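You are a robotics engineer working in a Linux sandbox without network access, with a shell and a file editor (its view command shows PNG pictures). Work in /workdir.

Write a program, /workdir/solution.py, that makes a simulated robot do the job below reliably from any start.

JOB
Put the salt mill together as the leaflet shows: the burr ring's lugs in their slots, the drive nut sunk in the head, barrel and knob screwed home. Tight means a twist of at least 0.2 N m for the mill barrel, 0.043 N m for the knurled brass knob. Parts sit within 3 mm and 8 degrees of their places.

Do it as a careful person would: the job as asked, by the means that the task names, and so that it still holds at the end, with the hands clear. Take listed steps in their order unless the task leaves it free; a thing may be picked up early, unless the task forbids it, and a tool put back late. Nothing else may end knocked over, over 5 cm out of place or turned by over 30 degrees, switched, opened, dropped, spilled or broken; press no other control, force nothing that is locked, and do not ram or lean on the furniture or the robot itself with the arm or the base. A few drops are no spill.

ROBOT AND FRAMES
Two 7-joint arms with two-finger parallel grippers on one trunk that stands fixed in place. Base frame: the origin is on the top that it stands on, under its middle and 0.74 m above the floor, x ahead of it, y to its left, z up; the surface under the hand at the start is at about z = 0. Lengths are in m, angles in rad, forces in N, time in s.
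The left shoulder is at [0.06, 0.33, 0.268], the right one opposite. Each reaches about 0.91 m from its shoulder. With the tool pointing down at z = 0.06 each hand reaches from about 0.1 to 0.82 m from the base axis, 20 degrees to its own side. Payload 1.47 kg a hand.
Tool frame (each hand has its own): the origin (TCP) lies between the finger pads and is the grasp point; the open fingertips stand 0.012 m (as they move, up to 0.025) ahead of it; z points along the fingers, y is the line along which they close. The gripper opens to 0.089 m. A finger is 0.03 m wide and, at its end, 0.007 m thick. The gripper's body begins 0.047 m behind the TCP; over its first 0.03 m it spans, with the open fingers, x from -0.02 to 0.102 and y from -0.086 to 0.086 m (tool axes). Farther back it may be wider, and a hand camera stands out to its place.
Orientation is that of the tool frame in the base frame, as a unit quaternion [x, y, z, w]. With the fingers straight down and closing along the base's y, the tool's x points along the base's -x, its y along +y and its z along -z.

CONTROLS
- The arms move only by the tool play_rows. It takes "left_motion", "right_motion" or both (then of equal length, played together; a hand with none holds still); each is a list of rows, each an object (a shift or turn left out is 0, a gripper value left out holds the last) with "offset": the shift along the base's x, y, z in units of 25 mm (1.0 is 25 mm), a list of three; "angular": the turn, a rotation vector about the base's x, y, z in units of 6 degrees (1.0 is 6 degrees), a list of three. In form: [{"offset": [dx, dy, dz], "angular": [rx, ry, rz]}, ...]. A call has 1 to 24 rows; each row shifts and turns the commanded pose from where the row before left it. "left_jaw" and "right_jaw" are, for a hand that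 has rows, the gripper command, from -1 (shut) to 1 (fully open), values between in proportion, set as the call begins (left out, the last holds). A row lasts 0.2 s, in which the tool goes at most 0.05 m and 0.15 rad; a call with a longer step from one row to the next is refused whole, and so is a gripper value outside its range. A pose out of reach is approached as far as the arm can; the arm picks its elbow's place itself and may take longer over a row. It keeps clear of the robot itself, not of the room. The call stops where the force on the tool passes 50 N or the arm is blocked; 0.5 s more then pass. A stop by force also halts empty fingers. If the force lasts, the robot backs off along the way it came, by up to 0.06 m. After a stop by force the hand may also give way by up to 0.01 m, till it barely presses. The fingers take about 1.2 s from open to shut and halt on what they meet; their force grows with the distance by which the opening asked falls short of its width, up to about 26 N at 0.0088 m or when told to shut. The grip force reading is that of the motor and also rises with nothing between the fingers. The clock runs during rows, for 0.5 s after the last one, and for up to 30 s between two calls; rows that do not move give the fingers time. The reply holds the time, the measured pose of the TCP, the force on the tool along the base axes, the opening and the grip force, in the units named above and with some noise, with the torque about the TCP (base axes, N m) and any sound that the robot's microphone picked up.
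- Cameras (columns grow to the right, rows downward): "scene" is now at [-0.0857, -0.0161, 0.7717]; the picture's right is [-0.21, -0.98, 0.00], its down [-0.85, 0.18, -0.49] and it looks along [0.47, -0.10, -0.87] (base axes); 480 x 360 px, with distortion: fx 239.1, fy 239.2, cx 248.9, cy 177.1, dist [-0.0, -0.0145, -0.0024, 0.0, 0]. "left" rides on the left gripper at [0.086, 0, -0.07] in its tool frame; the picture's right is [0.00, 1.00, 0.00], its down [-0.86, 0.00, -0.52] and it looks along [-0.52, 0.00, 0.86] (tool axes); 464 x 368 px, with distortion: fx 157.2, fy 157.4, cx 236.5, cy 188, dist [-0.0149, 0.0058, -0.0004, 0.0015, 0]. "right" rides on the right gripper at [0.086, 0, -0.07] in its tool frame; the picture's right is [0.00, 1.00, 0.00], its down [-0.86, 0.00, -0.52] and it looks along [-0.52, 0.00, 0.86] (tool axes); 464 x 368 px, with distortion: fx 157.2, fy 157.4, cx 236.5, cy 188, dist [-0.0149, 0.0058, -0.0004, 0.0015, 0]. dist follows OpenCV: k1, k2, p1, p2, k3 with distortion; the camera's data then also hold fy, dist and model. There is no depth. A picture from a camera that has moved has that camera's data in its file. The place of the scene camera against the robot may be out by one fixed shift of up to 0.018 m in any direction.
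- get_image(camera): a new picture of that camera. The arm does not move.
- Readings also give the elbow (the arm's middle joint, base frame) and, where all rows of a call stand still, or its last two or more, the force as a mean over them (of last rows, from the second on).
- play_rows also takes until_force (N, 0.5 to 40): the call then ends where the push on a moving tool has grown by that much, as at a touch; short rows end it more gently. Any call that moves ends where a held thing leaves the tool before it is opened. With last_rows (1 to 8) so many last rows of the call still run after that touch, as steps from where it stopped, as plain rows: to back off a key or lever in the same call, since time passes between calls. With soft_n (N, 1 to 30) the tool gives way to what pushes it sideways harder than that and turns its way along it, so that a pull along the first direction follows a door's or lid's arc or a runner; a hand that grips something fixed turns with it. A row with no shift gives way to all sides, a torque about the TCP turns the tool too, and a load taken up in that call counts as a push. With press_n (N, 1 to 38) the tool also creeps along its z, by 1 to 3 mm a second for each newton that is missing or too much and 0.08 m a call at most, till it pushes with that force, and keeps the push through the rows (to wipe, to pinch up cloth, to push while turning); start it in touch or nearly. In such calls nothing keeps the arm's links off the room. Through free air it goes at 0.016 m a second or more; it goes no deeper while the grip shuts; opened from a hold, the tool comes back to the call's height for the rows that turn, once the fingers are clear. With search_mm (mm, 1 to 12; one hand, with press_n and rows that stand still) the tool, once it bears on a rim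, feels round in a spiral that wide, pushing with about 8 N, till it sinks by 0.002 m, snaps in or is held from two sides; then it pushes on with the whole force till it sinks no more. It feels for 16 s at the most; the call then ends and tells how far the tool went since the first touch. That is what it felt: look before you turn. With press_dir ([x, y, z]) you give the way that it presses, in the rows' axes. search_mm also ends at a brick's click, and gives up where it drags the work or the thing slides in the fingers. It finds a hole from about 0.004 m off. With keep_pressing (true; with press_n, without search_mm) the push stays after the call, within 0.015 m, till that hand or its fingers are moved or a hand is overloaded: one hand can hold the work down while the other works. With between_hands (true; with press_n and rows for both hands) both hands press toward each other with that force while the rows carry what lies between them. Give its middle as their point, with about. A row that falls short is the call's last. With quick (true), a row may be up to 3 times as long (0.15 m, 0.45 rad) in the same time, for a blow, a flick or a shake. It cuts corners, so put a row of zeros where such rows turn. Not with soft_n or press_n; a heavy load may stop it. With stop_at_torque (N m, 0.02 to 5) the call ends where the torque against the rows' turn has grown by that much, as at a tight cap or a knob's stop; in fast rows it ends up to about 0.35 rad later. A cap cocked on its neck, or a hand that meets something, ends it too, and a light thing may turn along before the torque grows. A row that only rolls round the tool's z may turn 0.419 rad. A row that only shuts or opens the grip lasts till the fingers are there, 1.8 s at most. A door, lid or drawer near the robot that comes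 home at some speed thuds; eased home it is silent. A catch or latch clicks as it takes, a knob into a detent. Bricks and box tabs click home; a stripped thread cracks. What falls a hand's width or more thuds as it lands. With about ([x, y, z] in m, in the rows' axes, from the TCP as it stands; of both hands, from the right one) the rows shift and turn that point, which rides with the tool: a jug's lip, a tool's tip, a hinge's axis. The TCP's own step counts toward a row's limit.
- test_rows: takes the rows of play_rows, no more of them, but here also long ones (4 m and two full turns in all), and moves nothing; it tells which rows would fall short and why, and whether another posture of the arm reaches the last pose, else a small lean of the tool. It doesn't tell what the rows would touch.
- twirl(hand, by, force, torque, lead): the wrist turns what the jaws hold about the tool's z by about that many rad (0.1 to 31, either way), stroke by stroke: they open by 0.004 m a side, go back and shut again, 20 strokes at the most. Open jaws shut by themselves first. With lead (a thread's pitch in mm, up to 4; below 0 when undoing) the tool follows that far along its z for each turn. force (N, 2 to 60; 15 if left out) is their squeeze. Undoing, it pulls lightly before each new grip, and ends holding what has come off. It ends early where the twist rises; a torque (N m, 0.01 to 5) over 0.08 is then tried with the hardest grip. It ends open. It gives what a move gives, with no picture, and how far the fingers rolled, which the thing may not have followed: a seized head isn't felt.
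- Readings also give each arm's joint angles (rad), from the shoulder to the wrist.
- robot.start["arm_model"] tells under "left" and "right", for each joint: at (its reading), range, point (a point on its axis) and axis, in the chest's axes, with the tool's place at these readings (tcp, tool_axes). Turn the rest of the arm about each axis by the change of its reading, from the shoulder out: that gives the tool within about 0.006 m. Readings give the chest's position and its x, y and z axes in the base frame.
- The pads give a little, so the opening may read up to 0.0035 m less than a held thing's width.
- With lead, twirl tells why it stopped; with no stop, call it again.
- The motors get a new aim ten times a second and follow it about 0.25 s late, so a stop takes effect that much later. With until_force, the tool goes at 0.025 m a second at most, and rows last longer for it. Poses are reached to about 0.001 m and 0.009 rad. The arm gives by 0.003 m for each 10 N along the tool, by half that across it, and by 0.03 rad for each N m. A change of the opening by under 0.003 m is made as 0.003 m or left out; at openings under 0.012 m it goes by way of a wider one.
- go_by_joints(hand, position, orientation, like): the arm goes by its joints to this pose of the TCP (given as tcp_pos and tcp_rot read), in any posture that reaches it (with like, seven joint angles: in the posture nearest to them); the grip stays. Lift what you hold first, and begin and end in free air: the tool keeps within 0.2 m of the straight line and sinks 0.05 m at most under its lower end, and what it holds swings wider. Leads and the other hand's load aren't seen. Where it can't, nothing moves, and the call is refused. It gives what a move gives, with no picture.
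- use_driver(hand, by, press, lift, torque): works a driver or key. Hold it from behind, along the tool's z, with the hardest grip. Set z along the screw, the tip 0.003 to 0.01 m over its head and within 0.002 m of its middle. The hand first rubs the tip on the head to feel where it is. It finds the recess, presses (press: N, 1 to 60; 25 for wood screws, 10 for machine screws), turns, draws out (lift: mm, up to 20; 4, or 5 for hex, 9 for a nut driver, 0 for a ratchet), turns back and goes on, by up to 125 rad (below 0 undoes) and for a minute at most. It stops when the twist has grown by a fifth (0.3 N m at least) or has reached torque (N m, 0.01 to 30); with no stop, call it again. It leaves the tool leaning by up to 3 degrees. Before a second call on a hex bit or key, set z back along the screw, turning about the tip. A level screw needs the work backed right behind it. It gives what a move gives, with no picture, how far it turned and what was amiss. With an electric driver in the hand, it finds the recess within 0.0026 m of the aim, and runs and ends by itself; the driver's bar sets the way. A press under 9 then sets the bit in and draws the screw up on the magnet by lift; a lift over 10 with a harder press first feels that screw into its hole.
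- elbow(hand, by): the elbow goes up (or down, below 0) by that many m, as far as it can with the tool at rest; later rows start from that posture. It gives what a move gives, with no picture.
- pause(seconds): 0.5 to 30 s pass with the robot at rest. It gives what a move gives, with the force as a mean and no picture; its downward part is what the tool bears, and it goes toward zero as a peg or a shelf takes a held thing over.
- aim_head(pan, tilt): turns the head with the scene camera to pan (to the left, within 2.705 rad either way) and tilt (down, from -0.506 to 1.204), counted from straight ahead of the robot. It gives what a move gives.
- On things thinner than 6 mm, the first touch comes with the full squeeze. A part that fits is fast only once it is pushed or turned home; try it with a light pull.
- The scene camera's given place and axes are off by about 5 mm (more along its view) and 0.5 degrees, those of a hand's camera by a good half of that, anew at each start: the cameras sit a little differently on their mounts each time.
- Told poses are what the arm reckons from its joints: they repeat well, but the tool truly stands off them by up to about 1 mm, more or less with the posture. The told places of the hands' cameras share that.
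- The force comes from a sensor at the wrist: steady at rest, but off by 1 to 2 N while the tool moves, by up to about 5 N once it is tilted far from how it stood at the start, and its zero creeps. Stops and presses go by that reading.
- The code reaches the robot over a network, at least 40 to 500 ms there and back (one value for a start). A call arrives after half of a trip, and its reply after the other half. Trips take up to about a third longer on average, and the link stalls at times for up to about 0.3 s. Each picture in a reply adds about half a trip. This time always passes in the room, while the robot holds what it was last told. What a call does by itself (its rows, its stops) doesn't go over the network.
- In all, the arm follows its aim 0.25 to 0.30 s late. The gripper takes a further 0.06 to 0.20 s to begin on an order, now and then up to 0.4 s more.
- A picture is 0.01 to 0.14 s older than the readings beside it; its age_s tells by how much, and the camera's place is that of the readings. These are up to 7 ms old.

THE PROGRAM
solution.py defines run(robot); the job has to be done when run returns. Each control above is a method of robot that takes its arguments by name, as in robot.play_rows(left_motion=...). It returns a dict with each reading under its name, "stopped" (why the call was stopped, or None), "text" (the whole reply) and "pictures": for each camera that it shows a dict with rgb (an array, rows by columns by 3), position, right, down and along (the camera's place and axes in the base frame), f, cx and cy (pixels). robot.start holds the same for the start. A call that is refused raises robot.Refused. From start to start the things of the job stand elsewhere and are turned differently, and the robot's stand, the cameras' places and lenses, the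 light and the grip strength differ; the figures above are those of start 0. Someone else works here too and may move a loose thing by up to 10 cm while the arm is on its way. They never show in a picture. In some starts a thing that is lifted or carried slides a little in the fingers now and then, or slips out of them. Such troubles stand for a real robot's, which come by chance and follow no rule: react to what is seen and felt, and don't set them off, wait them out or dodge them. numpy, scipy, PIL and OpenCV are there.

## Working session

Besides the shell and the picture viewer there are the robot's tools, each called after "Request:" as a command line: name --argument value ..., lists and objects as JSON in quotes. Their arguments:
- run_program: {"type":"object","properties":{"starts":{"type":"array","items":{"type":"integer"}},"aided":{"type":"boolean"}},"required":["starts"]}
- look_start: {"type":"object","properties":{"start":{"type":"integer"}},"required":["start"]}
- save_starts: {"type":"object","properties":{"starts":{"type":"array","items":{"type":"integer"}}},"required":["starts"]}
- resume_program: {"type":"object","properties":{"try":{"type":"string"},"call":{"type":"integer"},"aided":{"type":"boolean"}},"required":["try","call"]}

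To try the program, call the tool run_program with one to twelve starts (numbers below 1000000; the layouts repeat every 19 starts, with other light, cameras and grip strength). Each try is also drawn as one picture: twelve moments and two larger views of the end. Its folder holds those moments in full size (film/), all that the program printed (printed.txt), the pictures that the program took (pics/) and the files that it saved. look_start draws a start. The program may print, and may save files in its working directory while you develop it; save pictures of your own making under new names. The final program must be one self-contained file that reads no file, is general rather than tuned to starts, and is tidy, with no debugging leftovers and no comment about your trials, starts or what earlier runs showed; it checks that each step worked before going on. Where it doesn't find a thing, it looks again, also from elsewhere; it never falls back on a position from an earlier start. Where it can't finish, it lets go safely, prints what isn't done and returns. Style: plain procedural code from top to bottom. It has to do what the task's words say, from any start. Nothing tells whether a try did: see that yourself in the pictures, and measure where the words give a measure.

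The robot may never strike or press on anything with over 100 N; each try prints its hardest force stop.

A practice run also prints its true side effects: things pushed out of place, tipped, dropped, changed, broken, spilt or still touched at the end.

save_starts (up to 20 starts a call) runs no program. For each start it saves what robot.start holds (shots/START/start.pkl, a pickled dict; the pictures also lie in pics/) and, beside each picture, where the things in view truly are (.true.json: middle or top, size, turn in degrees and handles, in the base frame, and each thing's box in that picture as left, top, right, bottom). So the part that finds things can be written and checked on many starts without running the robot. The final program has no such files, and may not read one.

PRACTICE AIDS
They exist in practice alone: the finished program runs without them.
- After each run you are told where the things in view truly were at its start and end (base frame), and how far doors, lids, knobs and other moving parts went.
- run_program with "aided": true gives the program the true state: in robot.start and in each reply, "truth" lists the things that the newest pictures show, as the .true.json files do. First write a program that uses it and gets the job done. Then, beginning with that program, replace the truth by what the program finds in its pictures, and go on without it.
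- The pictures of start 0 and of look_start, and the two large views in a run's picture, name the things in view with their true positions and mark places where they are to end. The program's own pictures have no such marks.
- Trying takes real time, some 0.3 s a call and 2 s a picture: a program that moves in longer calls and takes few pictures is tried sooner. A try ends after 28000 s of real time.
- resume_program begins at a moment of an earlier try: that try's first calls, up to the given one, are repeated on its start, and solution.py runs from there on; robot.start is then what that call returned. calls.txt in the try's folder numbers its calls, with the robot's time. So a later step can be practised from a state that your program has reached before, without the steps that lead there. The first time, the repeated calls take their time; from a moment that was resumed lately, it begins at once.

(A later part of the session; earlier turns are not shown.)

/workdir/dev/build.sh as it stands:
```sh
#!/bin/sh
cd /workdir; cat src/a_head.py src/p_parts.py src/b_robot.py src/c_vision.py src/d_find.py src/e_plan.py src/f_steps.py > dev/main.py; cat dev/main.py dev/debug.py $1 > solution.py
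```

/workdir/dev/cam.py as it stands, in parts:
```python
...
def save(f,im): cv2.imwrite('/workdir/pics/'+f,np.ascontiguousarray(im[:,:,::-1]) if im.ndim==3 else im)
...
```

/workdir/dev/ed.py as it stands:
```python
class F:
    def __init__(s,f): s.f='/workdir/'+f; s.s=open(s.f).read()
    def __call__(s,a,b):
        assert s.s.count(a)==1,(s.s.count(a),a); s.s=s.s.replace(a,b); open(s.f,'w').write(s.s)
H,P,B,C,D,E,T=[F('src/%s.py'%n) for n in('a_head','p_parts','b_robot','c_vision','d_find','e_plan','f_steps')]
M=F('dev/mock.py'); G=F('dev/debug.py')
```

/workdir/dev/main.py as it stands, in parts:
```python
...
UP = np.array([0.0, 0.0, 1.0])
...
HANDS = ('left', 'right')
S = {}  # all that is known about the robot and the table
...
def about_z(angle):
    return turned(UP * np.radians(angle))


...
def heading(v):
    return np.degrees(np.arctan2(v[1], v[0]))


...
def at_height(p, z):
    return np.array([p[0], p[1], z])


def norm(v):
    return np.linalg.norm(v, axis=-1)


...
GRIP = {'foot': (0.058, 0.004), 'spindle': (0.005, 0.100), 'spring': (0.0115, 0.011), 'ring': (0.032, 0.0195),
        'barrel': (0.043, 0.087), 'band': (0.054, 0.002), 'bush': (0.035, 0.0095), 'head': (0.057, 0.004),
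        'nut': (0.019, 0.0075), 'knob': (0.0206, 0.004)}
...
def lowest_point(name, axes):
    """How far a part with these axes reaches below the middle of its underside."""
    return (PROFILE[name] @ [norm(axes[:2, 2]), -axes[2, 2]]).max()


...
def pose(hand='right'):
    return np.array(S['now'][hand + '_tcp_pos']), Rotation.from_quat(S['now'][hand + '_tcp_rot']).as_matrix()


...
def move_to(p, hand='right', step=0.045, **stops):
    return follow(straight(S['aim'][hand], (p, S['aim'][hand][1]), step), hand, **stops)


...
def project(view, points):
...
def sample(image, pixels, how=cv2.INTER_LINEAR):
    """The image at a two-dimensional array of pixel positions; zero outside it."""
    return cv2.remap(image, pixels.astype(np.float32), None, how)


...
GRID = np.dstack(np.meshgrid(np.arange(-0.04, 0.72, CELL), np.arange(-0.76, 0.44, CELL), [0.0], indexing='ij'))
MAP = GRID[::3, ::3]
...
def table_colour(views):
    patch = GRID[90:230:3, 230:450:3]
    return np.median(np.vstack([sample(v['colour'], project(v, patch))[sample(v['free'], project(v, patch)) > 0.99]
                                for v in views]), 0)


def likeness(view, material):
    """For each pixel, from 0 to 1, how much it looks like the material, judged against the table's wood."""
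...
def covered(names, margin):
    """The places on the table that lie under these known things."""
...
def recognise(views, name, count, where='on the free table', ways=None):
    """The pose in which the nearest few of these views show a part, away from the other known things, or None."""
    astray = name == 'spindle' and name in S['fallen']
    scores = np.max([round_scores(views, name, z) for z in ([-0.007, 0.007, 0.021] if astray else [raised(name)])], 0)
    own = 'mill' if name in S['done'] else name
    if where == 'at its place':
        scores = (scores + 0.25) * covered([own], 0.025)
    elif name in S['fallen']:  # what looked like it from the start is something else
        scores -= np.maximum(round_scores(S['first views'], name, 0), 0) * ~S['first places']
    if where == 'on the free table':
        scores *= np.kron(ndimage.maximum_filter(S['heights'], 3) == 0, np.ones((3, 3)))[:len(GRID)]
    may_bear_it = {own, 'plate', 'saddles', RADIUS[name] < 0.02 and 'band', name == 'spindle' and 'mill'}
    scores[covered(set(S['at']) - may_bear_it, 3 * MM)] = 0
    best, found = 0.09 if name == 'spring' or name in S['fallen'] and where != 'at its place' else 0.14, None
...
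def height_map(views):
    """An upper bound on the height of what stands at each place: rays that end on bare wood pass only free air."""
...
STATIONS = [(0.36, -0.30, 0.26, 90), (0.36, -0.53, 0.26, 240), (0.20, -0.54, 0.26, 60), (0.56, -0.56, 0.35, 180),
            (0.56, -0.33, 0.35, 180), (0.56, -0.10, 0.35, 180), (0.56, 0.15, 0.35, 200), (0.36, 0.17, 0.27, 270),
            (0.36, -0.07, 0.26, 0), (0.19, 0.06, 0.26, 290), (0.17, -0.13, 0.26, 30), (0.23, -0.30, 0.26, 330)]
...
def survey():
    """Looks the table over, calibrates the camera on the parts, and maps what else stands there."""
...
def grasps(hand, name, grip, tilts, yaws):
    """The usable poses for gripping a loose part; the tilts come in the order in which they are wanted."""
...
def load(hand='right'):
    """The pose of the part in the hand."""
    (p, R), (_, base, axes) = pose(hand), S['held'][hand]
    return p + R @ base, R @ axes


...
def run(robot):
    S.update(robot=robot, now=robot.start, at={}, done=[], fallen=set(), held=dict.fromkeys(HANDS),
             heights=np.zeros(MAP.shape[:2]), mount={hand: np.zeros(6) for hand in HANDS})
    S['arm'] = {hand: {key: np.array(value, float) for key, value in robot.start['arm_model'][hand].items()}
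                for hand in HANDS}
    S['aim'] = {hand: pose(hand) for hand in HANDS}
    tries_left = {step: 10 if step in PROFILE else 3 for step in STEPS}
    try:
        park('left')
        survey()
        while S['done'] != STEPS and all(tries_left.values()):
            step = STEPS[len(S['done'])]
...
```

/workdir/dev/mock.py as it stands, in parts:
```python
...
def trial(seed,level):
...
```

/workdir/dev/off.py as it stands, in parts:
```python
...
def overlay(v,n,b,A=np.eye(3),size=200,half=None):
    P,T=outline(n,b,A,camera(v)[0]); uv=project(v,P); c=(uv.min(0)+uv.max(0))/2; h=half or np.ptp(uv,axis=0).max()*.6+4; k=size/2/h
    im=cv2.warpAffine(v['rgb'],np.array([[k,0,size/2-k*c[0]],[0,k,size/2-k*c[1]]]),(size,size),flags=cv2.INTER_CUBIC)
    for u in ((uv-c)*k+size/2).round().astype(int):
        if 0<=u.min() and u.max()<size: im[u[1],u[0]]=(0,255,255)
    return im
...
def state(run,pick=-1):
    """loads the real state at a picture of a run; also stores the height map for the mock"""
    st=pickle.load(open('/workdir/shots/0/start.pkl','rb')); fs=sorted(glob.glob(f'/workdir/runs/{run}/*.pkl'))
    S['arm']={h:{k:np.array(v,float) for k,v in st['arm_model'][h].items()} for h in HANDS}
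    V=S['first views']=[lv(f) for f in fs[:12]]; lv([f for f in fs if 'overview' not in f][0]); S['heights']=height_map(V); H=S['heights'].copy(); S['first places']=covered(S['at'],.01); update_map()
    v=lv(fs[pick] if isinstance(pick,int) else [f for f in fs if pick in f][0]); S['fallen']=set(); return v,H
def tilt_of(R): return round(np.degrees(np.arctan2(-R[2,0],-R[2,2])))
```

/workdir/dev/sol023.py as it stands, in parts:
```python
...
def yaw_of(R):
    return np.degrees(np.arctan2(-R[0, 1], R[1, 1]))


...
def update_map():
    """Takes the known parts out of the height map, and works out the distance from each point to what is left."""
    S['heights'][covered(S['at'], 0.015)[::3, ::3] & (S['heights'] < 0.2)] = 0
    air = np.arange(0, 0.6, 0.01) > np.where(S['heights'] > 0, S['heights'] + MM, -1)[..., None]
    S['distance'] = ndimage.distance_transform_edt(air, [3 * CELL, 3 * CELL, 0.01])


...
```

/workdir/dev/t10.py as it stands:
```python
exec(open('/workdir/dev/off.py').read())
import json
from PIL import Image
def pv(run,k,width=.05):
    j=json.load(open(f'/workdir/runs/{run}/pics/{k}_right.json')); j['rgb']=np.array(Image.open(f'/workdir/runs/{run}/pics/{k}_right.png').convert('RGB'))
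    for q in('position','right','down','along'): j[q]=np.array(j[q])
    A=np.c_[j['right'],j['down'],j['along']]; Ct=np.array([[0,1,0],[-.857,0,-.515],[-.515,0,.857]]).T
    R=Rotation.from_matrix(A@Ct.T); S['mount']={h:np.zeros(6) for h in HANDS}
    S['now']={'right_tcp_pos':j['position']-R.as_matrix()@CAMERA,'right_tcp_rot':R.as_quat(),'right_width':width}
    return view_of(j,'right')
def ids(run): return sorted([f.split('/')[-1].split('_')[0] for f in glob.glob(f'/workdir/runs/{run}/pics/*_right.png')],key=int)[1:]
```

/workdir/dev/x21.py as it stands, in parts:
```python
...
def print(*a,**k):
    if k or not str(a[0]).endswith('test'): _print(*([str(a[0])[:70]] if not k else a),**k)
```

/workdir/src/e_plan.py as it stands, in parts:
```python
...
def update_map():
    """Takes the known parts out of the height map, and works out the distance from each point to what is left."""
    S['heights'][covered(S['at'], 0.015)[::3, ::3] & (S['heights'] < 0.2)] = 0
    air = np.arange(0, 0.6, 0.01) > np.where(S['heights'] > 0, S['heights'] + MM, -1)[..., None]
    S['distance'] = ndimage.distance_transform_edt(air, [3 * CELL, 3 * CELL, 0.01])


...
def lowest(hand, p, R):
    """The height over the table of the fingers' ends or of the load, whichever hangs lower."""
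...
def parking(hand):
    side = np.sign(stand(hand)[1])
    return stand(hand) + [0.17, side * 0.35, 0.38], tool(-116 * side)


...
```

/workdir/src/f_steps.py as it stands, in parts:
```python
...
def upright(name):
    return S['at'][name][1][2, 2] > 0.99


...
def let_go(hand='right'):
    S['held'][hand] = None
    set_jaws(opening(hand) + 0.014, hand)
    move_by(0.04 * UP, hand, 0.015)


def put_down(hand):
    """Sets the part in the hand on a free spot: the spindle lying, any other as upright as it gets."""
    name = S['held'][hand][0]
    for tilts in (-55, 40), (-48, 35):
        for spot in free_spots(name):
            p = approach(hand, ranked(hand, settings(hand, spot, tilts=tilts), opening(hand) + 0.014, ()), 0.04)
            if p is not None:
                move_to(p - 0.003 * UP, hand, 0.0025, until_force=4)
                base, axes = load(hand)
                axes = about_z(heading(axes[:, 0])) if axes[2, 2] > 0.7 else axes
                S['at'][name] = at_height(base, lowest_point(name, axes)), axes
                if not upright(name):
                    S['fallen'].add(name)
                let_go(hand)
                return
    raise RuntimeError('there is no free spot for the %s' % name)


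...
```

```bash
cd /workdir; cat > /tmp/a.py <<'EOF'
exec(open('/workdir/dev/t10.py').read())
run='023_start87'; I=ids(run)
V=[pv(run,k,.089) for k in I[:12]]
for k,v in zip(I,V): print(k,(v['position']*1000).round())
S['wood']=table_colour(V); H=height_map(V)
i,j=((np.array([.256,-.058])-GRID[0,0,:2])/.006).round().astype(int)
np.set_printoptions(linewidth=250)
print((H[i-12:i+13,j-12:j+13]*100).astype(int))
im=cv2.applyColorMap(np.uint8(np.clip(H*900,0,255)),cv2.COLORMAP_JET)[...,::-1].copy(); im[H==0]=255
im=cv2.resize(im[::-1,::-1],(928,589),interpolation=cv2.INTER_NEAREST)
t=[cv2.resize(v['rgb'],(232,184),interpolation=cv2.INTER_AREA) for v in V]
Image.fromarray(np.vstack([im]+[np.hstack(t[i:i+4]) for i in (0,4,8)])).save('/workdir/pics/v.png')
EOF
python /tmp/a.py
```

```text
011 [ 359. -299.  260.]
015 [ 358. -529.  260.]
019 [ 198. -539.  259.]
023 [ 558. -560.  350.]
026 [ 558. -329.  350.]
030 [559. -99. 350.]
033 [558. 151. 350.]
037 [358. 171. 270.]
041 [358. -69. 260.]
044 [188.  62. 259.]
048 [ 167. -129.  260.]
051 [ 227. -299.  260.]
[[ 0  0  0  0  0  0  0  0  0  0  0  0  0  0  0  0  0  0  0  0  0  0  0  0  0]
 [ 0  0  0  0  0  0  0  0  0  0  0  0  0  0  0  0  0  0  0  0  0  0  0  0  0]
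 [ 0  0  0  0  0  0  0  0  0  0  0  0  0  0  0  0  0  0  0  0  0  0  0  0  0]
 [ 0  0  0  0  0  0  0  0  0  0  0  0  0  0  0  0  0  0  0  0  0  0  0  0  0]
 [ 0  0  0  0  0  0  0  0  0  0  0  0  0  0  0  0  0  0  0  0  0  0  0  0  0]
 [ 0  0  0  0  0  0  0  0  0  0  0  0  0  0  0  0  0  0  0  0  0  0  0  0  0]
 [ 0  0  0  0  0  0  0  0  0  0  0  0  0  0  0  0  0  0  0  0  0  0  0  0  0]
 [ 0  0  0  0  0  0  0  0  0  0  0  0  0  0  0  0  0  0  0  0  0  0  0  0  0]
 [ 0  0  0  0  0  0  0  0  0  0  0  0  0  0  0  0  0  0  0  0  0  0  0  0  0]
 [ 0  0  0  0  0  0  0  0  0  0  0  2 11 12 12  0  0  0  0  0  0  0  0  0  0]
 [ 0  0  0  0  0  0  0  0  0  0 10 11 12 13 12  0  0  0  0  0  0  0  0  0  0]
 [ 0  0  0  0  0  0  0  0  0 10 11 17 12 13 12  5  0  0  0  0  0  0  0  0  0]
 [ 0  0  0  0  0  0  0  0  0  3 11 12 12 13 12  3  0  0  0  0  0  0  0  0  0]
 [ 0  0  0  0  0  0  0  0  0  2 11 11 12 12 12  3  0  0  0  0  0  0  0  0  0]
 [ 0  0  0  0  0  0  0  0  0  0  3 11 11 12  6  2  0  0  0  0  0  0  0  0  0]
 [ 0  0  0  0  0  0  0  0  0  0  0  2 10  3  0  0  0  0  0  0  0  0  0  0  0]
 [ 0  0  0  0  0  0  0  0  0  0  0  0  0  0  0  0  0  0  0  0  0  0  0  0  0]
 [ 0  0  0  0  0  0  0  0  0  0  0  0  0  0  0  0  0  0  0  0  0  0  0  0  0]
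 [ 0  0  0  0  0  0  0  0  0  0  0  0  0  0  0  0  0  0  0  0  0  0  0  0  0]
 [ 0  0  0  0  0  0  0  0  0  0  0  0  0  0  0  0  0  0  0  0  0  0  0  0  0]
 [ 0  0  0  0  0  0  0  0  0  0  0  0  0  0  0  0  0  0  0  0  0  0  0  0  0]
 [ 0  0  0  0  0  0  0  0  0  0  0  0  0  0  0  0  0  0  0  0  0  0  0  0  0]
 [ 0  0  0  0  0  0  0  0  0  0  0  0  0  0  0  0  0  0  0  0  0  0  0  0  0]
 [ 0  0  0  0  0  0  0  0  0  0  0  0  0  0  0  0  0  0  0  0  0  0  0  0  0]
 [ 0  0  0  0  0  0  0  0  0  0  0  0  0  0  0  0  0  0  0  0  0  0  0  0  0]]
```

View /workdir/pics/v.png

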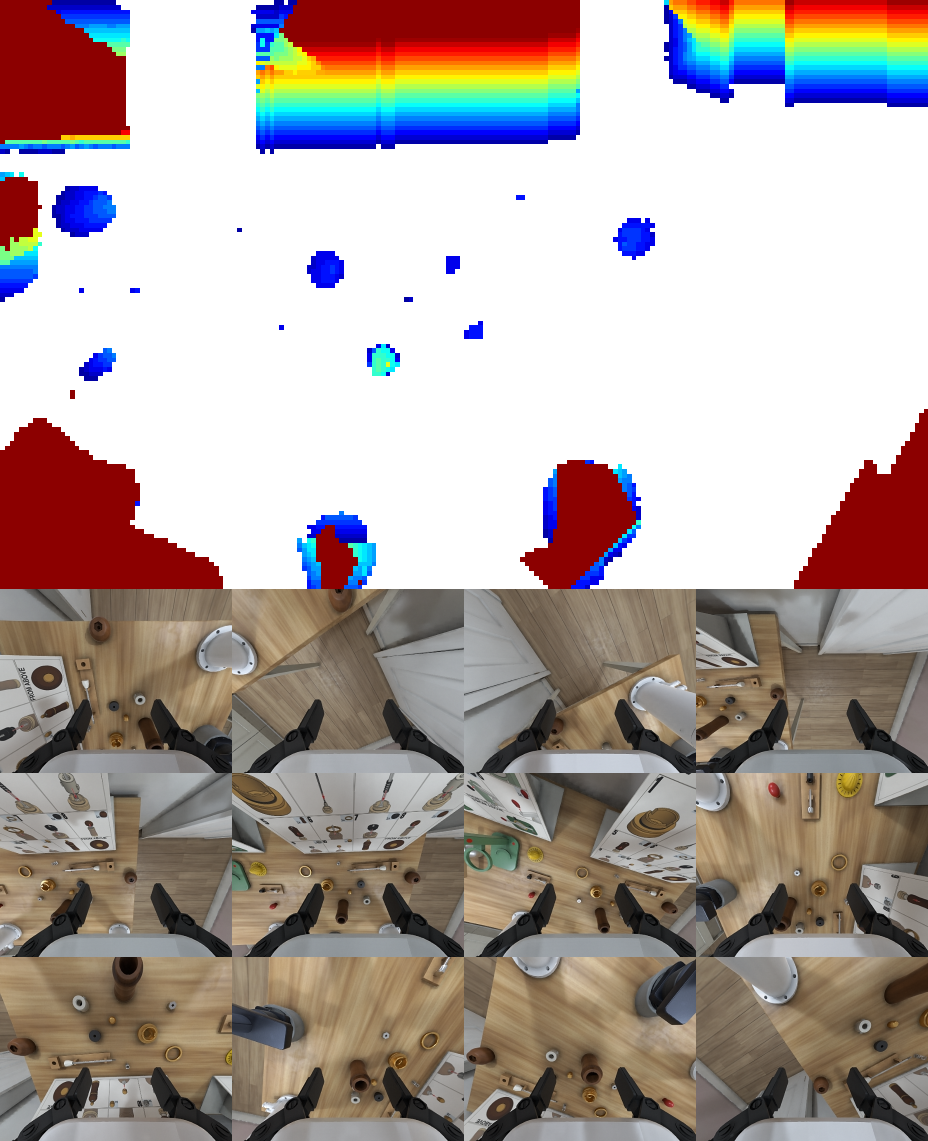

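```bash
cd /workdir; cat >> dev/t10.py <<'EOF'
st=pickle.load(open('/workdir/shots/0/start.pkl','rb'))
def replay_survey(run,jitter=0,seed=0):
    global overview
    S.clear(); I=ids(run); V=[pv(run,k,.089) for k in I[:12]]
    near=lambda p:min((np.array(s[:3]) for s in STATIONS),key=lambda s:norm(s-p))
    off=np.mean([v['position']-near(v['position']) for v in V],0); g=np.random.default_rng(seed)
    for v in V: v['position']=v['position']-off+g.normal(0,jitter,3)
    S.update(at={},done=[],fallen=set(),held=dict.fromkeys(HANDS),heights=np.zeros(MAP.shape[:2])); S['now']={**st,**S['now']}
    S['arm']={h:{k:np.array(v,float) for k,v in st['arm_model'][h].items()} for h in HANDS}
    overview=lambda h:V
    survey(); return V
EOF
cat > /tmp/a.py <<'EOF'
exec(open('/workdir/dev/t10.py').read())
V=replay_survey('023_start87'); H=height_map(V)
i,j=((np.array([.256,-.058])-GRID[0,0,:2])/.006).round().astype(int)
print(S['at']['barrel'][0],S['mount']['right']*1000)
print((H[i-5:i+6,j-5:j+6]*100).astype(int)); print((S['heights'][i-5:i+6,j-5:j+6]*100).astype(int))
print(len(grasps('right','barrel',GRIP['barrel'],[0],None)))
EOF
time python /tmp/a.py
```

```text
[ 0.26 -0.06  0.  ] [-3.53 -2.27  0.59 -0.74 -1.68  4.79]
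[[ 0  0  0  0  0  0  0  0  0  0  0]
 [ 0  0  0  0  0  3  2  0  0  0  0]
 [ 0  0  0  5 11 12 12  4  1  0  0]
 [ 0  0  9 10 14 12 13 11  2  0  0]
 [ 0  0 10 11 12 12 12 11 10  0  0]
 [ 0  1 10 11 12 12 12 11 11  0  0]
 [ 0  2 10 11 11 12 12 11 10  0  0]
 [ 0  0  4 11 11 11 12 11  3  0  0]
 [ 0  0  0 10 10 11 11 10  4  0  0]
 [ 0  0  0  1  4 10  4  3  0  0  0]
 [ 0  0  0  0  0  0  0  0  0  0  0]]
[[0 0 0 0 0 0 0 0 0 0 0]
 [0 0 0 0 0 0 0 0 0 0 0]
 [0 0 0 0 0 0 0 0 0 0 0]
 [0 0 0 0 0 0 0 0 0 0 0]
 [0 0 0 0 0 0 0 0 0 0 0]
 [0 0 0 0 0 0 0 0 0 0 0]
 [0 0 0 0 0 0 0 0 0 0 0]
 [0 0 0 0 0 0 0 0 0 0 0]
 [0 0 0 0 0 0 0 0 0 0 0]
 [0 0 0 0 0 0 0 0 0 0 0]
 [0 0 0 0 0 0 0 0 0 0 0]]
23
real	0m22.318s
user	0m22.467s
sys	0m0.299s
```

```bash
cd /workdir; cat > /tmp/a.py <<'EOF'
exec(open('/workdir/dev/t10.py').read())
run='023_start87'
V=replay_survey(run)
i,j=((np.array([.256,-.058])-GRID[0,0,:2])/.006).round().astype(int)
print({n:((b*1000).round(),round(A[2,2],2)) for n,(b,A) in S['at'].items()})
P0=[v['position'].copy() for v in V]; g=np.random.default_rng(0); out=[]
for k in range(20):
    d=g.normal(0,.0005,3)
    for v,p in zip(V,P0): v['position']=p+d
    out.append(int(height_map(V)[i-7:i+8,j-7:j+8].max()*100))
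print('tallest cell over the barrel with 0.5 mm offsets',out)
for v,p in zip(V,P0): v['position']=p
m=dict(S['mount']); now=S['now']
def views(ks,w):
    r=[pv(run,k,w) for k in ks]; S['mount']=dict(m); S['now']={**now,**S['now']}; return r
ims=[]
for ks,fallen in ((['253'],0),(['291','305','315','326','336'],1)):
    W=views(ks[:1],.046)+views(ks[1:],.075)
    if fallen: S['fallen'].add('barrel')
    b,A=recognise(W,'barrel',len(W),'at its place'); print(ks,b*1000,A[2,2])
    ims+=[overlay(v,'barrel',b,A,300) for v in W]
ims+=[overlay(v,'barrel',b,A,300) for v in views(['265','348'],.059)]
Image.fromarray(np.vstack([np.hstack(ims[i:i+4]) for i in (0,4)])).save('/workdir/pics/v.png')
EOF
time python /tmp/a.py
```

```text
{'head': (array([ 413., -382.,    0.]), np.float64(1.0)), 'barrel': (array([256., -58.,   0.]), np.float64(1.0)), 'foot': (array([373.,  15.,   0.]), np.float64(1.0)), 'band': (array([440., 113.,   0.]), np.float64(1.0)), 'ring': (array([ 293., -177.,    0.]), np.float64(1.0)), 'bush': (array([ 380., -146.,    0.]), np.float64(1.0)), 'knob': (array([334., -92.,   0.]), np.float64(1.0)), 'spindle': (array([ 465., -244.,   27.]), np.float64(0.0)), 'plate': (array([ 465., -244.,   27.]), np.float64(0.0)), 'saddles': (array([ 465., -244.,   27.]), np.float64(0.0)), 'nut': (array([296.,  78.,   0.]), np.float64(1.0)), 'spring': (array([482., -42.,   0.]), np.float64(1.0))}
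tallest cell over the barrel with 0.5 mm offsets [14, 14, 14, 14, 17, 14, 14, 14, 14, 14, 14, 14, 14, 14, 14, 14, 13, 14, 14, 14]
['253'] [254.21 -57.02   0.  ] 1.0
['291', '305', '315', '326', '336'] [253.7  -57.36   0.  ] 1.0
real	0m34.223s
user	0m34.151s
sys	0m0.408s
```

View /workdir/pics/v.png

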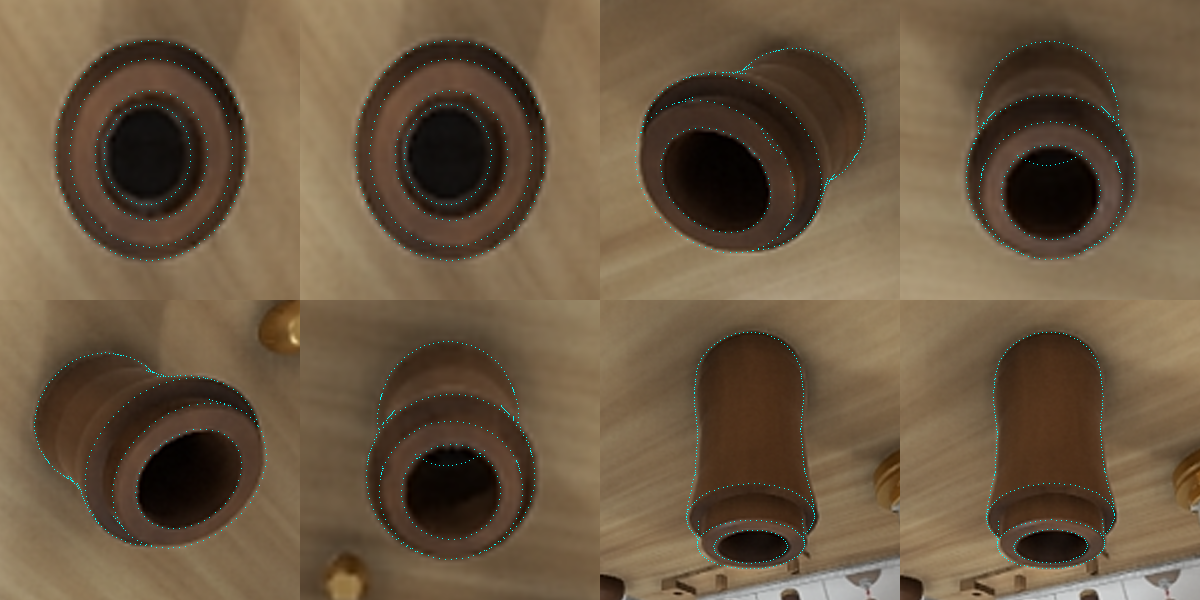

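```bash
cd /workdir; cat > dev/x24.py <<'EOF'
_survey=survey
def survey():
    _survey(); H=height_map(S['first views']); b=S['at']['barrel'][0]
    i,j=((b[:2]-GRID[0,0,:2])/.006).round().astype(int)
    print(b*1000,S['mount']['right']*1000,'raw max',H[i-8:i+9,j-8:j+9].max(),'left',[(a-14,c-14,S['heights'][i+a-14,j+c-14]) for a,c in np.argwhere(S['heights'][i-14:i+15,j-14:j+15]>0)][:10])
    pickle.dump({k:S[k] for k in('at','heights','mount','wood','first views')},open('survey_state.pk','wb'))
    raise LookupError('survey only')
EOF
sh dev/build.sh dev/x24.py
```

```text
(no output)
```

Request:
run_program --starts '[87]' --aided true

```text
start 87: the program ran to its end; ended at 99 s after 48 calls; force stops 0; side effects: none; picture: runs/024_start87/film.png
truly, at the start (base frame, m): mill foot middle [0.373, 0.015, 0.015], turned -95.0 degrees; mill spindle middle [0.459, -0.163, 0.027], turned -86.0 degrees; mill spring middle [0.482, -0.043, 0.012], turned 102.0 degrees; burr ring middle [0.293, -0.177, 0.014], turned -32.0 degrees; brass band middle [0.441, 0.113, 0.004], turned -98.0 degrees; guide bush middle [0.379, -0.146, 0.009], turned -116.0 degrees; mill head middle [0.413, -0.382, 0.019], turned -125.0 degrees; hexagon drive nut middle [0.296, 0.078, 0.007], turned -44.0 degrees; mill barrel middle [0.256, -0.058, 0.049], turned -179.0 degrees; knurled brass knob middle [0.334, -0.092, 0.01], turned -54.0 degrees; spindle rest middle [0.462, -0.204, 0.014], turned -86.0 degrees; hinge pin middle [0.345, 0.282, 0.02], turned -79.0 degrees; reamer cone middle [0.45, 0.335, 0.018], turned -90.0 degrees; pin rest middle [0.345, 0.3, 0.01], turned -90.0 degrees; salt mill leaflet middle [0.627, -0.101, 0.133], turned -88.0 degrees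; pin cap middle [0.345, 0.334, 0.02], turned 67.0 degrees
truly, at the end (base frame, m): mill foot middle [0.373, 0.015, 0.015], turned -95.0 degrees; mill spindle middle [0.459, -0.163, 0.027], turned -86.0 degrees; mill spring middle [0.482, -0.043, 0.012], turned 102.0 degrees; burr ring middle [0.293, -0.177, 0.014], turned -32.0 degrees; brass band middle [0.441, 0.113, 0.004], turned -98.0 degrees; guide bush middle [0.379, -0.146, 0.009], turned -116.0 degrees; mill head middle [0.413, -0.382, 0.019], turned -125.0 degrees; hexagon drive nut middle [0.296, 0.078, 0.007], turned -44.0 degrees; mill barrel middle [0.256, -0.058, 0.049], turned -179.0 degrees; knurled brass knob middle [0.334, -0.092, 0.01], turned -54.0 degrees; press lever middle [0.36, 0.585, 0.031], turned -90.0 degrees; juice funnel middle [0.417, 0.685, 0.016], turned -180.0 degrees
truly, parts that move: light switch rocker turns from -7 (shut) to 7 (open) degrees: 7 at the start, 7 to 7 on the way, 7 at the end
[256.   -57.28   0.  ] [-3.5  -2.37  0.5  -0.61 -1.6   4.45] raw max 0.14 left []
survey only
Not done: foot, spindle, spring, ring, barrel, screwing of the barrel, band, bush, head, nut, knob, screwing of the knob
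```

```bash
cd /workdir; cp dev/sol023.py solution.py; ls runs/024_start87 | tail -5; cat > /tmp/a.py <<'EOF'
exec(open('/workdir/dev/t10.py').read())
for a,b in zip(ids('023_start87')[:12],ids('024_start87')):
    u,v=pv('023_start87',a),pv('024_start87',b); print(a,b,((u['position']-v['position'])*1000).round(1),'%.2f'%abs(u['rgb'].astype(int)-v['rgb']).mean(),end=' | ')
print()
S.update(pickle.load(open('/workdir/runs/024_start87/survey_state.pk','rb'))); S.update(done=[],fallen=set(),held=dict.fromkeys(HANDS),now=st)
S['arm']={h:{k:np.array(v,float) for k,v in st['arm_model'][h].items()} for h in HANDS}; update_map()
print({n:(list((b*1000).round().astype(int).tolist()),round(float(A[2,2]),2)) for n,(b,A) in S['at'].items()})
S['at']['mill']=S['at'].pop('foot'); S['done']=['foot','spindle','spring','ring']
for n in S['done'][1:]: S['at'].pop(n)
for t in (0,20,-20,35,-35,-50): 
    u=grasps('right','barrel',GRIP['barrel'],[t],None); print(t,len(u),[(round(m,1),round(yaw_of(R))) for m,p,R,q in u[:3]])
H0=S['heights'].copy()
i,j=((np.array([.256,-.058])-GRID[0,0,:2])/.006).round().astype(int)
for h in (.2,.22,.25,.28):
  for di,dj in ((-2,-1),(-1,-1),(-2,1),(-1,1)):
    S['heights']=H0.copy(); S['heights'][i+di,j+dj]=h; update_map()
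    u=grasps('right','barrel',GRIP['barrel'],(0,20,-20,35,-35,-50),None); print('needle',h,di,dj,len(grasps('right','barrel',GRIP['barrel'],[0],None)),[(round(yaw_of(R)),tilt_of(R)) for m,p,R,q in u[:3]])
EOF
time python /tmp/a.py
```

```text
log.txt
pics
printed.txt
solution.py
survey_state.pk
011 011 [0.2 0.3 0.5] 1.82 | 015 015 [ 0.5  0.1 -0.8] 1.22 | 019 019 [ 0.1 -0.3 -0.8] 2.17 | 023 023 [-0.3 -0.8  0.3] 2.86 | 026 027 [-0.5  0.6  0.1] 6.42 | 030 030 [-0.1  0.9 -0.1] 2.22 | 033 034 [-0.1  0.5 -0.1] 6.18 | 037 038 [ 0.1 -0.5  0.5] 2.76 | 041 041 [ 0.1 -0.7  0. ] 1.57 | 044 045 [ 0.1  0.1 -0.5] 10.26 | 048 049 [-0.3 -0.3 -0.4] 2.64 | 051 052 [-0.7 -0.4 -0.2] 4.57 | 
{'head': ([413, -382, 0], 1.0), 'barrel': ([256, -57, 0], 1.0), 'foot': ([373, 15, 0], 1.0), 'band': ([440, 112, 0], 1.0), 'ring': ([293, -177, 0], 1.0), 'bush': ([380, -146, 0], 1.0), 'knob': ([334, -93, 0], 1.0), 'spindle': ([465, -244, 27], 0.0), 'plate': ([465, -244, 27], 0.0), 'saddles': ([465, -244, 27], 0.0), 'nut': ([296, 78, 0], 1.0), 'spring': ([483, -43, 0], 1.0)}
0 23 [(np.float64(-0.0), -120), (np.float64(-0.0), -135), (np.float64(-0.0), -105)]
20 22 [(np.float64(-0.0), -120), (np.float64(-0.0), -105), (np.float64(-0.0), -90)]
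-20 22 [(np.float64(-0.3), -165), (np.float64(-0.4), -75), (np.float64(-0.4), -90)]
35 19 [(np.float64(-0.0), -120), (np.float64(-0.0), -105), (np.float64(-0.0), -90)]
-35 20 [(np.float64(-0.7), 180), (np.float64(-0.7), -75), (np.float64(-0.8), -60)]
-50 17 [(np.float64(-1.1), -60), (np.float64(-1.1), 180), (np.float64(-1.1), -45)]
needle 0.2 -2 -1 0 [(180, 35), (-120, 35), (165, 35)]
needle 0.2 -1 -1 0 [(-120, 35), (-105, 35), (180, 35)]
needle 0.2 -2 1 0 [(165, 35), (150, 35), (180, 35)]
needle 0.2 -1 1 0 [(150, 35), (165, 35), (135, 35)]
needle 0.22 -2 -1 0 [(180, 35), (-120, 35), (165, 35)]
needle 0.22 -1 -1 0 [(-120, 35), (-105, 35), (180, 35)]
needle 0.22 -2 1 0 [(165, 35), (150, 35), (180, 35)]
needle 0.22 -1 1 0 [(150, 35), (165, 35), (135, 35)]
needle 0.25 -2 -1 0 [(180, 35), (-120, 35), (165, 35)]
needle 0.25 -1 -1 0 [(-120, 35), (-105, 35), (180, 35)]
needle 0.25 -2 1 0 [(165, 35), (150, 35), (180, 35)]
needle 0.25 -1 1 0 [(150, 35), (165, 35), (135, 35)]
needle 0.28 -2 -1 0 [(180, 35), (-120, 35), (165, 35)]
needle 0.28 -1 -1 0 [(-120, 35), (-105, 35), (180, 35)]
needle 0.28 -2 1 0 [(165, 35), (150, 35), (180, 35)]
needle 0.28 -1 1 0 [(150, 35), (165, 35), (135, 35)]
real	0m6.389s
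user	0m6.098s
sys	0m0.372s
```

```bash
cd /workdir; cat > /tmp/a.py <<'EOF'
exec(open('/workdir/dev/t10.py').read())
V=replay_survey('023_start87')
i,j=((np.array([.256,-.058])-GRID[0,0,:2])/.006).round().astype(int)
def volume(V):
    bare=[]
    for view in V:
        wood = ndimage.binary_opening((likeness(view, 'wood') * view['free']) > 0.3, iterations=2)
        labels, _ = ndimage.label(wood); bare.append(np.uint8(wood & (np.bincount(labels.ravel())[labels] > 3000)))
    return np.array([np.sum([sample(m, project(v, MAP + z * UP), cv2.INTER_NEAREST) for v, m in zip(V, bare)], 0) for z in np.arange(0.002, 0.28, 0.01)]),bare
c,bare=volume(V)
for di in range(-3,4):
    print(di,'  '.join(''.join('#' if k==0 else str(k) for k in c[9:,i+di,j+dj]) for dj in range(-3,3)))
EOF
time python /tmp/a.py; nproc
cat > /tmp/b.py <<'EOF'
exec(open('/workdir/dev/t10.py').read())
for run in sys.argv[1:]:
    V=replay_survey(run); pickle.dump((height_map(V),dict(S['at'])),open(f'/workdir/dev/H/raw_{run}.pk','wb'))
EOF
R=$(cd runs; ls -d 022_* 023_*); export OMP_NUM_THREADS=1; (python /tmp/b.py $(echo "$R" | head -12) & python /tmp/b.py $(echo "$R" | tail -12); wait); ls dev/H | grep -c raw
```

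```text
-3 11111####1#########  #111##1111#########  ##1##1111##########  ###1#1111##########  ###121111##########  ##1111111##########
-2 11#######1#########  #11################  #####1111##########  ###111111##########  ####21111##########  ##111211###########
-1 #1###1#############  ##1#####1##########  ###1#1##1##########  ###12211###########  ###12211###########  ##111221###########
0 #11#1##############  ##111##############  ###11##############  ###121#1###########  ###12211###########  ##11222############
1 #1121##############  ##111##############  ##111##############  ###211#############  ###2111############  ##11222############
2 #1221##1###########  ##221##############  ##111##############  ##111##############  ###1111############  ##11121############
3 #222111############  #222##1############  #1211##############  ##111##############  ##1111#############  #11112#############
2
24
real	0m26.832s
user	0m26.728s
sys	0m0.388s
```

```bash
cd /workdir; cat > /tmp/a.py <<'EOF'
exec(open('/workdir/dev/t10.py').read())
ims=[]
for f in sorted(glob.glob('/workdir/dev/H/raw_*.pk')):
    H,at=pickle.load(open(f,'rb')); S['at']=at; S['done']=[]
    cap=ndimage.grey_opening(H,3)+.06; cut=H>cap+.005
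    lab,n=ndimage.label(cut,np.ones((3,3))); out=[]
    for k in range(1,n+1):
        c=MAP[lab==k].mean(0)
        if .1<c[0]<.56 and -.62<c[1]<.36: out.append('(%.0f,%.0f)n%d %.0f>%.0f'%(c[0]*1000,c[1]*1000,(lab==k).sum(),H[lab==k].max()*100,cap[lab==k].min()*100))
    m=covered(at,.015)[::3,::3]
    print(f[-5:-3],'max on parts %.0f'%(H[m].max()*100),*out)
    im=cv2.applyColorMap(np.uint8(np.clip(H*900,0,255)),cv2.COLORMAP_JET)[...,::-1].copy(); im[H==0]=255; im[cut]=(255,0,255)
    im=cv2.resize(im[::-1,::-1],(400,254),interpolation=cv2.INTER_NEAREST); cv2.putText(im,f[-5:-3],(330,140),0,.6,(0,0,0),2); ims.append(im)
Image.fromarray(np.vstack([np.hstack(ims[i:i+3]) for i in range(12,24,3)])).save('/workdir/pics/v.png')
EOF
python /tmp/a.py | cut -c1-260
```

```text
69 max on parts 12 (122,-184)n1 9>6 (137,-172)n2 10>6 (155,-172)n2 11>8 (206,341)n2 28>6 (359,296)n2 9>6 (374,296)n1 9>6 (386,296)n1 9>6 (401,296)n2 9>6 (424,306)n3 20>14 (440,341)n2 20>12
70 max on parts 12 (116,-367)n2 9>6 (226,327)n10 28>6 (258,305)n6 28>6 (383,-280)n2 10>9 (557,272)n2 28>6
71 max on parts 13 (116,-346)n1 28>10 (214,336)n12 28>6 (212,-67)n2 10>7 (212,-40)n1 10>6 (486,354)n3 28>25
72 max on parts 24 (110,-286)n1 28>13 (122,-370)n1 9>6 (161,-148)n4 18>8 (176,-130)n1 23>6 (182,-178)n1 10>7 (260,290)n1 7>6
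73 max on parts 14 (116,-364)n1 9>6 (206,344)n1 28>6 (302,-610)n1 7>6 (314,-610)n1 9>8 (398,200)n1 10>6 (428,302)n1 17>16 (458,230)n1 21>20
74 max on parts 13 (116,-367)n2 10>6 (212,342)n3 28>6 (260,290)n1 7>6
75 max on parts 12 (212,338)n1 28>6 (260,290)n1 7>6 (407,-364)n2 10>9 (434,-346)n1 11>10
76 max on parts 12 (116,-370)n1 9>6 (215,344)n2 28>6 (260,290)n1 7>6
77 max on parts 12 (118,-368)n3 10>6 (128,296)n1 28>6 (212,344)n1 28>6
78 max on parts 18 (116,-367)n2 10>6 (116,-118)n1 18>6 (452,290)n1 7>6 (554,272)n1 28>23
79 max on parts 11 (140,326)n1 28>6 (206,344)n1 28>6 (218,338)n1 28>6 (260,290)n1 7>6
80 max on parts 12 (218,338)n1 28>6 (260,290)n1 7>6 (446,-322)n1 10>9 (458,-364)n1 10>7
81 max on parts 12 (116,-367)n2 10>6 (212,346)n3 28>6 (260,290)n1 7>6
82 max on parts 12 (116,-367)n2 10>6 (208,340)n3 28>6 (260,290)n1 7>6 (452,290)n1 7>6
83 max on parts 14 (140,326)n1 28>6 (152,-436)n1 9>7 (170,-412)n1 13>6 (176,-460)n1 10>8 (206,344)n1 28>6 (434,200)n1 13>6 (464,236)n1 21>20 (482,257)n2 22>13
84 max on parts 14 (122,-358)n1 11>6 (210,336)n5 28>7 (222,312)n3 28>10 (224,-244)n1 10>8 (254,-268)n1 10>6
85 max on parts 12 (116,-367)n2 10>6 (542,356)n1 28>25
86 max on parts 13 (122,-361)n2 11>6 (209,341)n2 28>6 (260,290)n1 7>6 (272,296)n1 7>6 (545,272)n2 24>6
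87 max on parts 14 (116,-367)n2 10>6 (140,323)n2 28>6 (217,346)n4 28>6 (260,290)n1 7>6 (452,290)n1 7>6 (551,272)n2 28>6
88 max on parts 12 (158,-214)n1 8>6 (332,296)n1 7>6 (344,296)n1 8>6 (420,306)n3 20>14 (440,341)n2 20>12
89 max on parts 12 (116,-370)n1 9>6 (116,-346)n1 28>10 (260,290)n1 7>6 (383,-280)n2 10>8
90 max on parts 13 (122,-364)n1 10>6 (212,-40)n1 11>6 (215,335)n2 28>6 (218,-67)n2 11>9 (374,344)n1 7>6 (386,344)n1 8>6 (452,356)n1 28>25 (464,344)n1 20>6 (467,356)n2 28>25 (482,350)n1 28>25
91 max on parts 25 (116,-370)n1 9>6 (158,-148)n1 12>6 (206,-160)n1 10>8 (219,331)n13 28>6 (260,308)n3 28>10 (260,290)n1 7>6 (545,272)n2 22>6
92 max on parts 14 (302,-592)n1 8>6 (461,236)n2 21>20 (476,248)n1 24>23
```

View /workdir/pics/v.png

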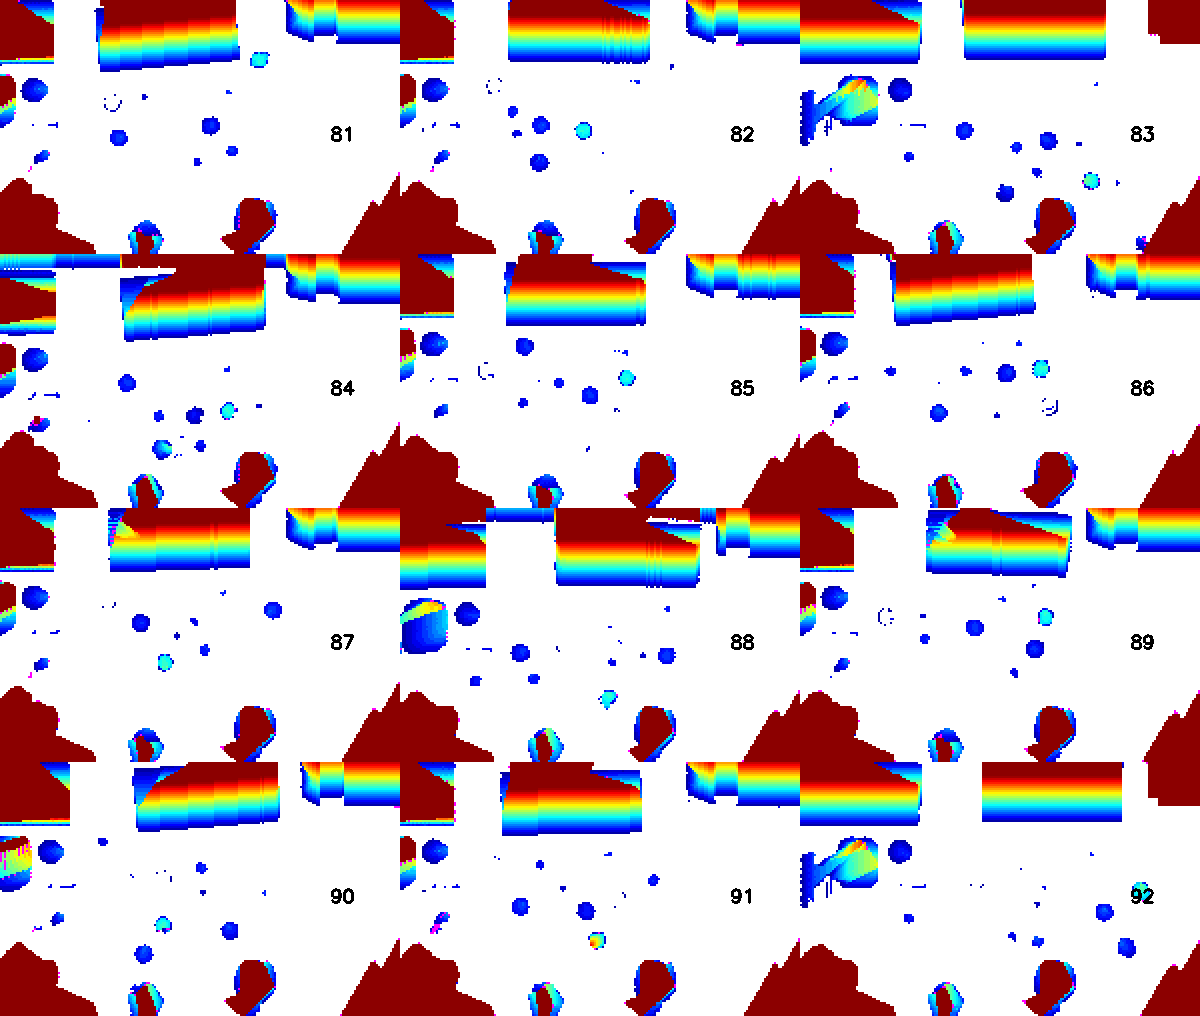

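```bash
cd /workdir; cat > /tmp/e.py <<'EOF'
exec(open('/workdir/dev/ed.py').read())
E("""    S['heights'][covered(S['at'], 0.015)[::3, ::3] & (S['heights'] < 0.2)] = 0
""","""    under, around = (covered(S['at'], margin)[::3, ::3] for margin in (0, 0.015))
    towering = ndimage.binary_opening((S['heights'] > 0.2) & ~under, np.ones((4, 4)))  # too broad to be a part's shade
    S['heights'][around & ~towering] = 0
""")
T('''def put_down(hand):
    """Sets the part in the hand on a free spot: the spindle lying, any other as upright as it gets."""
''','''def set_down(hand, p):
    """Lowers the hand toward p till its part rests, and lets go."""
    name = S['held'][hand][0]
    move_to(p - 0.003 * UP, hand, 0.0025, until_force=4)
    base, axes = load(hand)
    axes = about_z(heading(axes[:, 0])) if axes[2, 2] > 0.7 else axes
    S['at'][name] = at_height(base, lowest_point(name, axes)), axes
    if not upright(name):
        S['fallen'].add(name)
    let_go(hand)


def put_down(hand):
    """Sets the part in the hand on a free spot: the spindle lying, any other as upright as it gets."""
''')
T("""                move_to(p - 0.003 * UP, hand, 0.0025, until_force=4)
                base, axes = load(hand)
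                axes = about_z(heading(axes[:, 0])) if axes[2, 2] > 0.7 else axes
                S['at'][name] = at_height(base, lowest_point(name, axes)), axes
                if not upright(name):
                    S['fallen'].add(name)
                let_go(hand)
                return
    raise""","""                set_down(hand, p)
                return
    set_down(hand, pose(hand)[0] - lowest(hand, *pose(hand)) * UP)
    raise""")
EOF
grep -q "def set_down" src/f_steps.py || python /tmp/e.py; grep -n -A8 "def update_map" src/e_plan.py; grep -n -A25 "def set_down" src/f_steps.py
cat > /tmp/a.py <<'EOF'
exec(open('/workdir/dev/t10.py').read())
out=[]
for f in sorted(glob.glob('/workdir/dev/H/raw_*.pk')):
    H,at=pickle.load(open(f,'rb')); S['at']=at; S['done']=[]; m=covered(at,.03)[::3,::3]
    S['heights']=H.copy(); S['heights'][covered(['barrel'],.004)[::3,::3]]=.28; update_map(); out.append('%s:%.0f'%(f[-5:-3],S['heights'][m].max()*100))
print('cm left within 3 cm of a part, with a full-height column forced onto the barrel:',*out)
# a part lying against the mast or the arm's base must not erase them
for name,c in (('mast',(.06,0,0)),('base',(.145,-.33,0))):
    S['at']={'head':(np.array(c),np.eye(3))}; S['heights']=H.copy(); update_map(); print(name,(H>.2).sum()-(S['heights']>.2).sum(),'tall cells lost')
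EOF
python /tmp/a.py
cat > /tmp/m2.py <<'EOF'
src=open('/workdir/dev/mock.py').read().split("if __name__=='__main__':")[0]; exec(src)
_travel=travel
def travel(hand,*a):
    return False if S['held'][hand] and S['held'][hand][0]=='barrel' else _travel(hand,*a)
_spots=free_spots
def free_spots(n): return _spots(n)[:2]
trial(205,0.0); print('held',W['held'],'barrel',W['P']['barrel'][0],W['P']['barrel'][1][2,2],'parked',norm(pose()[0]-parking('right')[0]),[e for e in W['ev'] if 'DROP' in e])
EOF
OMP_NUM_THREADS=1 timeout 280 python /tmp/m2.py | cut -c1-300; timeout 250 sh dev/m.sh 212 216 0.1
```

```text
24:def update_map():
25-    """Takes the known parts out of the height map, and works out the distance from each point to what is left."""
26-    under, around = (covered(S['at'], margin)[::3, ::3] for margin in (0, 0.015))
27-    towering = ndimage.binary_opening((S['heights'] > 0.2) & ~under, np.ones((4, 4)))  # too broad to be a part's shade
28-    S['heights'][around & ~towering] = 0
29-    air = np.arange(0, 0.6, 0.01) > np.where(S['heights'] > 0, S['heights'] + MM, -1)[..., None]
30-    S['distance'] = ndimage.distance_transform_edt(air, [3 * CELL, 3 * CELL, 0.01])
31-
32-
265:def set_down(hand, p):
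266-    """Lowers the hand toward p till its part rests, and lets go."""
267-    name = S['held'][hand][0]
268-    move_to(p - 0.003 * UP, hand, 0.0025, until_force=4)
269-    base, axes = load(hand)
270-    axes = about_z(heading(axes[:, 0])) if axes[2, 2] > 0.7 else axes
271-    S['at'][name] = at_height(base, lowest_point(name, axes)), axes
272-    if not upright(name):
273-        S['fallen'].add(name)
274-    let_go(hand)
275-
276-
277-def put_down(hand):
278-    """Sets the part in the hand on a free spot: the spindle lying, any other as upright as it gets."""
279-    name = S['held'][hand][0]
280-    for tilts in (-55, 40), (-48, 35):
281-        for spot in free_spots(name):
282-            p = approach(hand, ranked(hand, settings(hand, spot, tilts=tilts), opening(hand) + 0.014, ()), 0.04)
283-            if p is not None:
284-                set_down(hand, p)
285-                return
286-    set_down(hand, pose(hand)[0] - lowest(hand, *pose(hand)) * UP)
287-    raise RuntimeError('there is no free spot for the %s' % name)
288-
289-
290-def fetch(name):
cm left within 3 cm of a part, with a full-height column forced onto the barrel: 69:0 70:1 71:0 72:1 73:0 74:1 75:0 76:0 77:1 78:5 79:4 80:0 81:0 82:1 83:0 84:4 85:0 86:0 87:0 88:0 89:1 90:0 91:1 92:0
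mast 10 tall cells lost
base 12 tall cells lost
205 L15 FAIL t1337 fetch foot True; trouble there is no free spot for the barrel 
held {'left': None, 'right': None} barrel [ 0.18 -0.15  0.  ] 0.9999999999999998 parked 0.0 []
212 L3 OK t1497 trouble the part has slipped out 
213 L4 OK t1245 trouble the part has slipped out 
214 L5 OK t1676 trouble the part has slipped out 
215 L6 OK t1449 trouble the part has slipped out 
4
```

```bash
cd /workdir; sh dev/final.sh; grep -c dbg solution.py; cp solution.py dev/sol025.py
```

```text
unused top ['run']
1456 lines, longest 119
0
```

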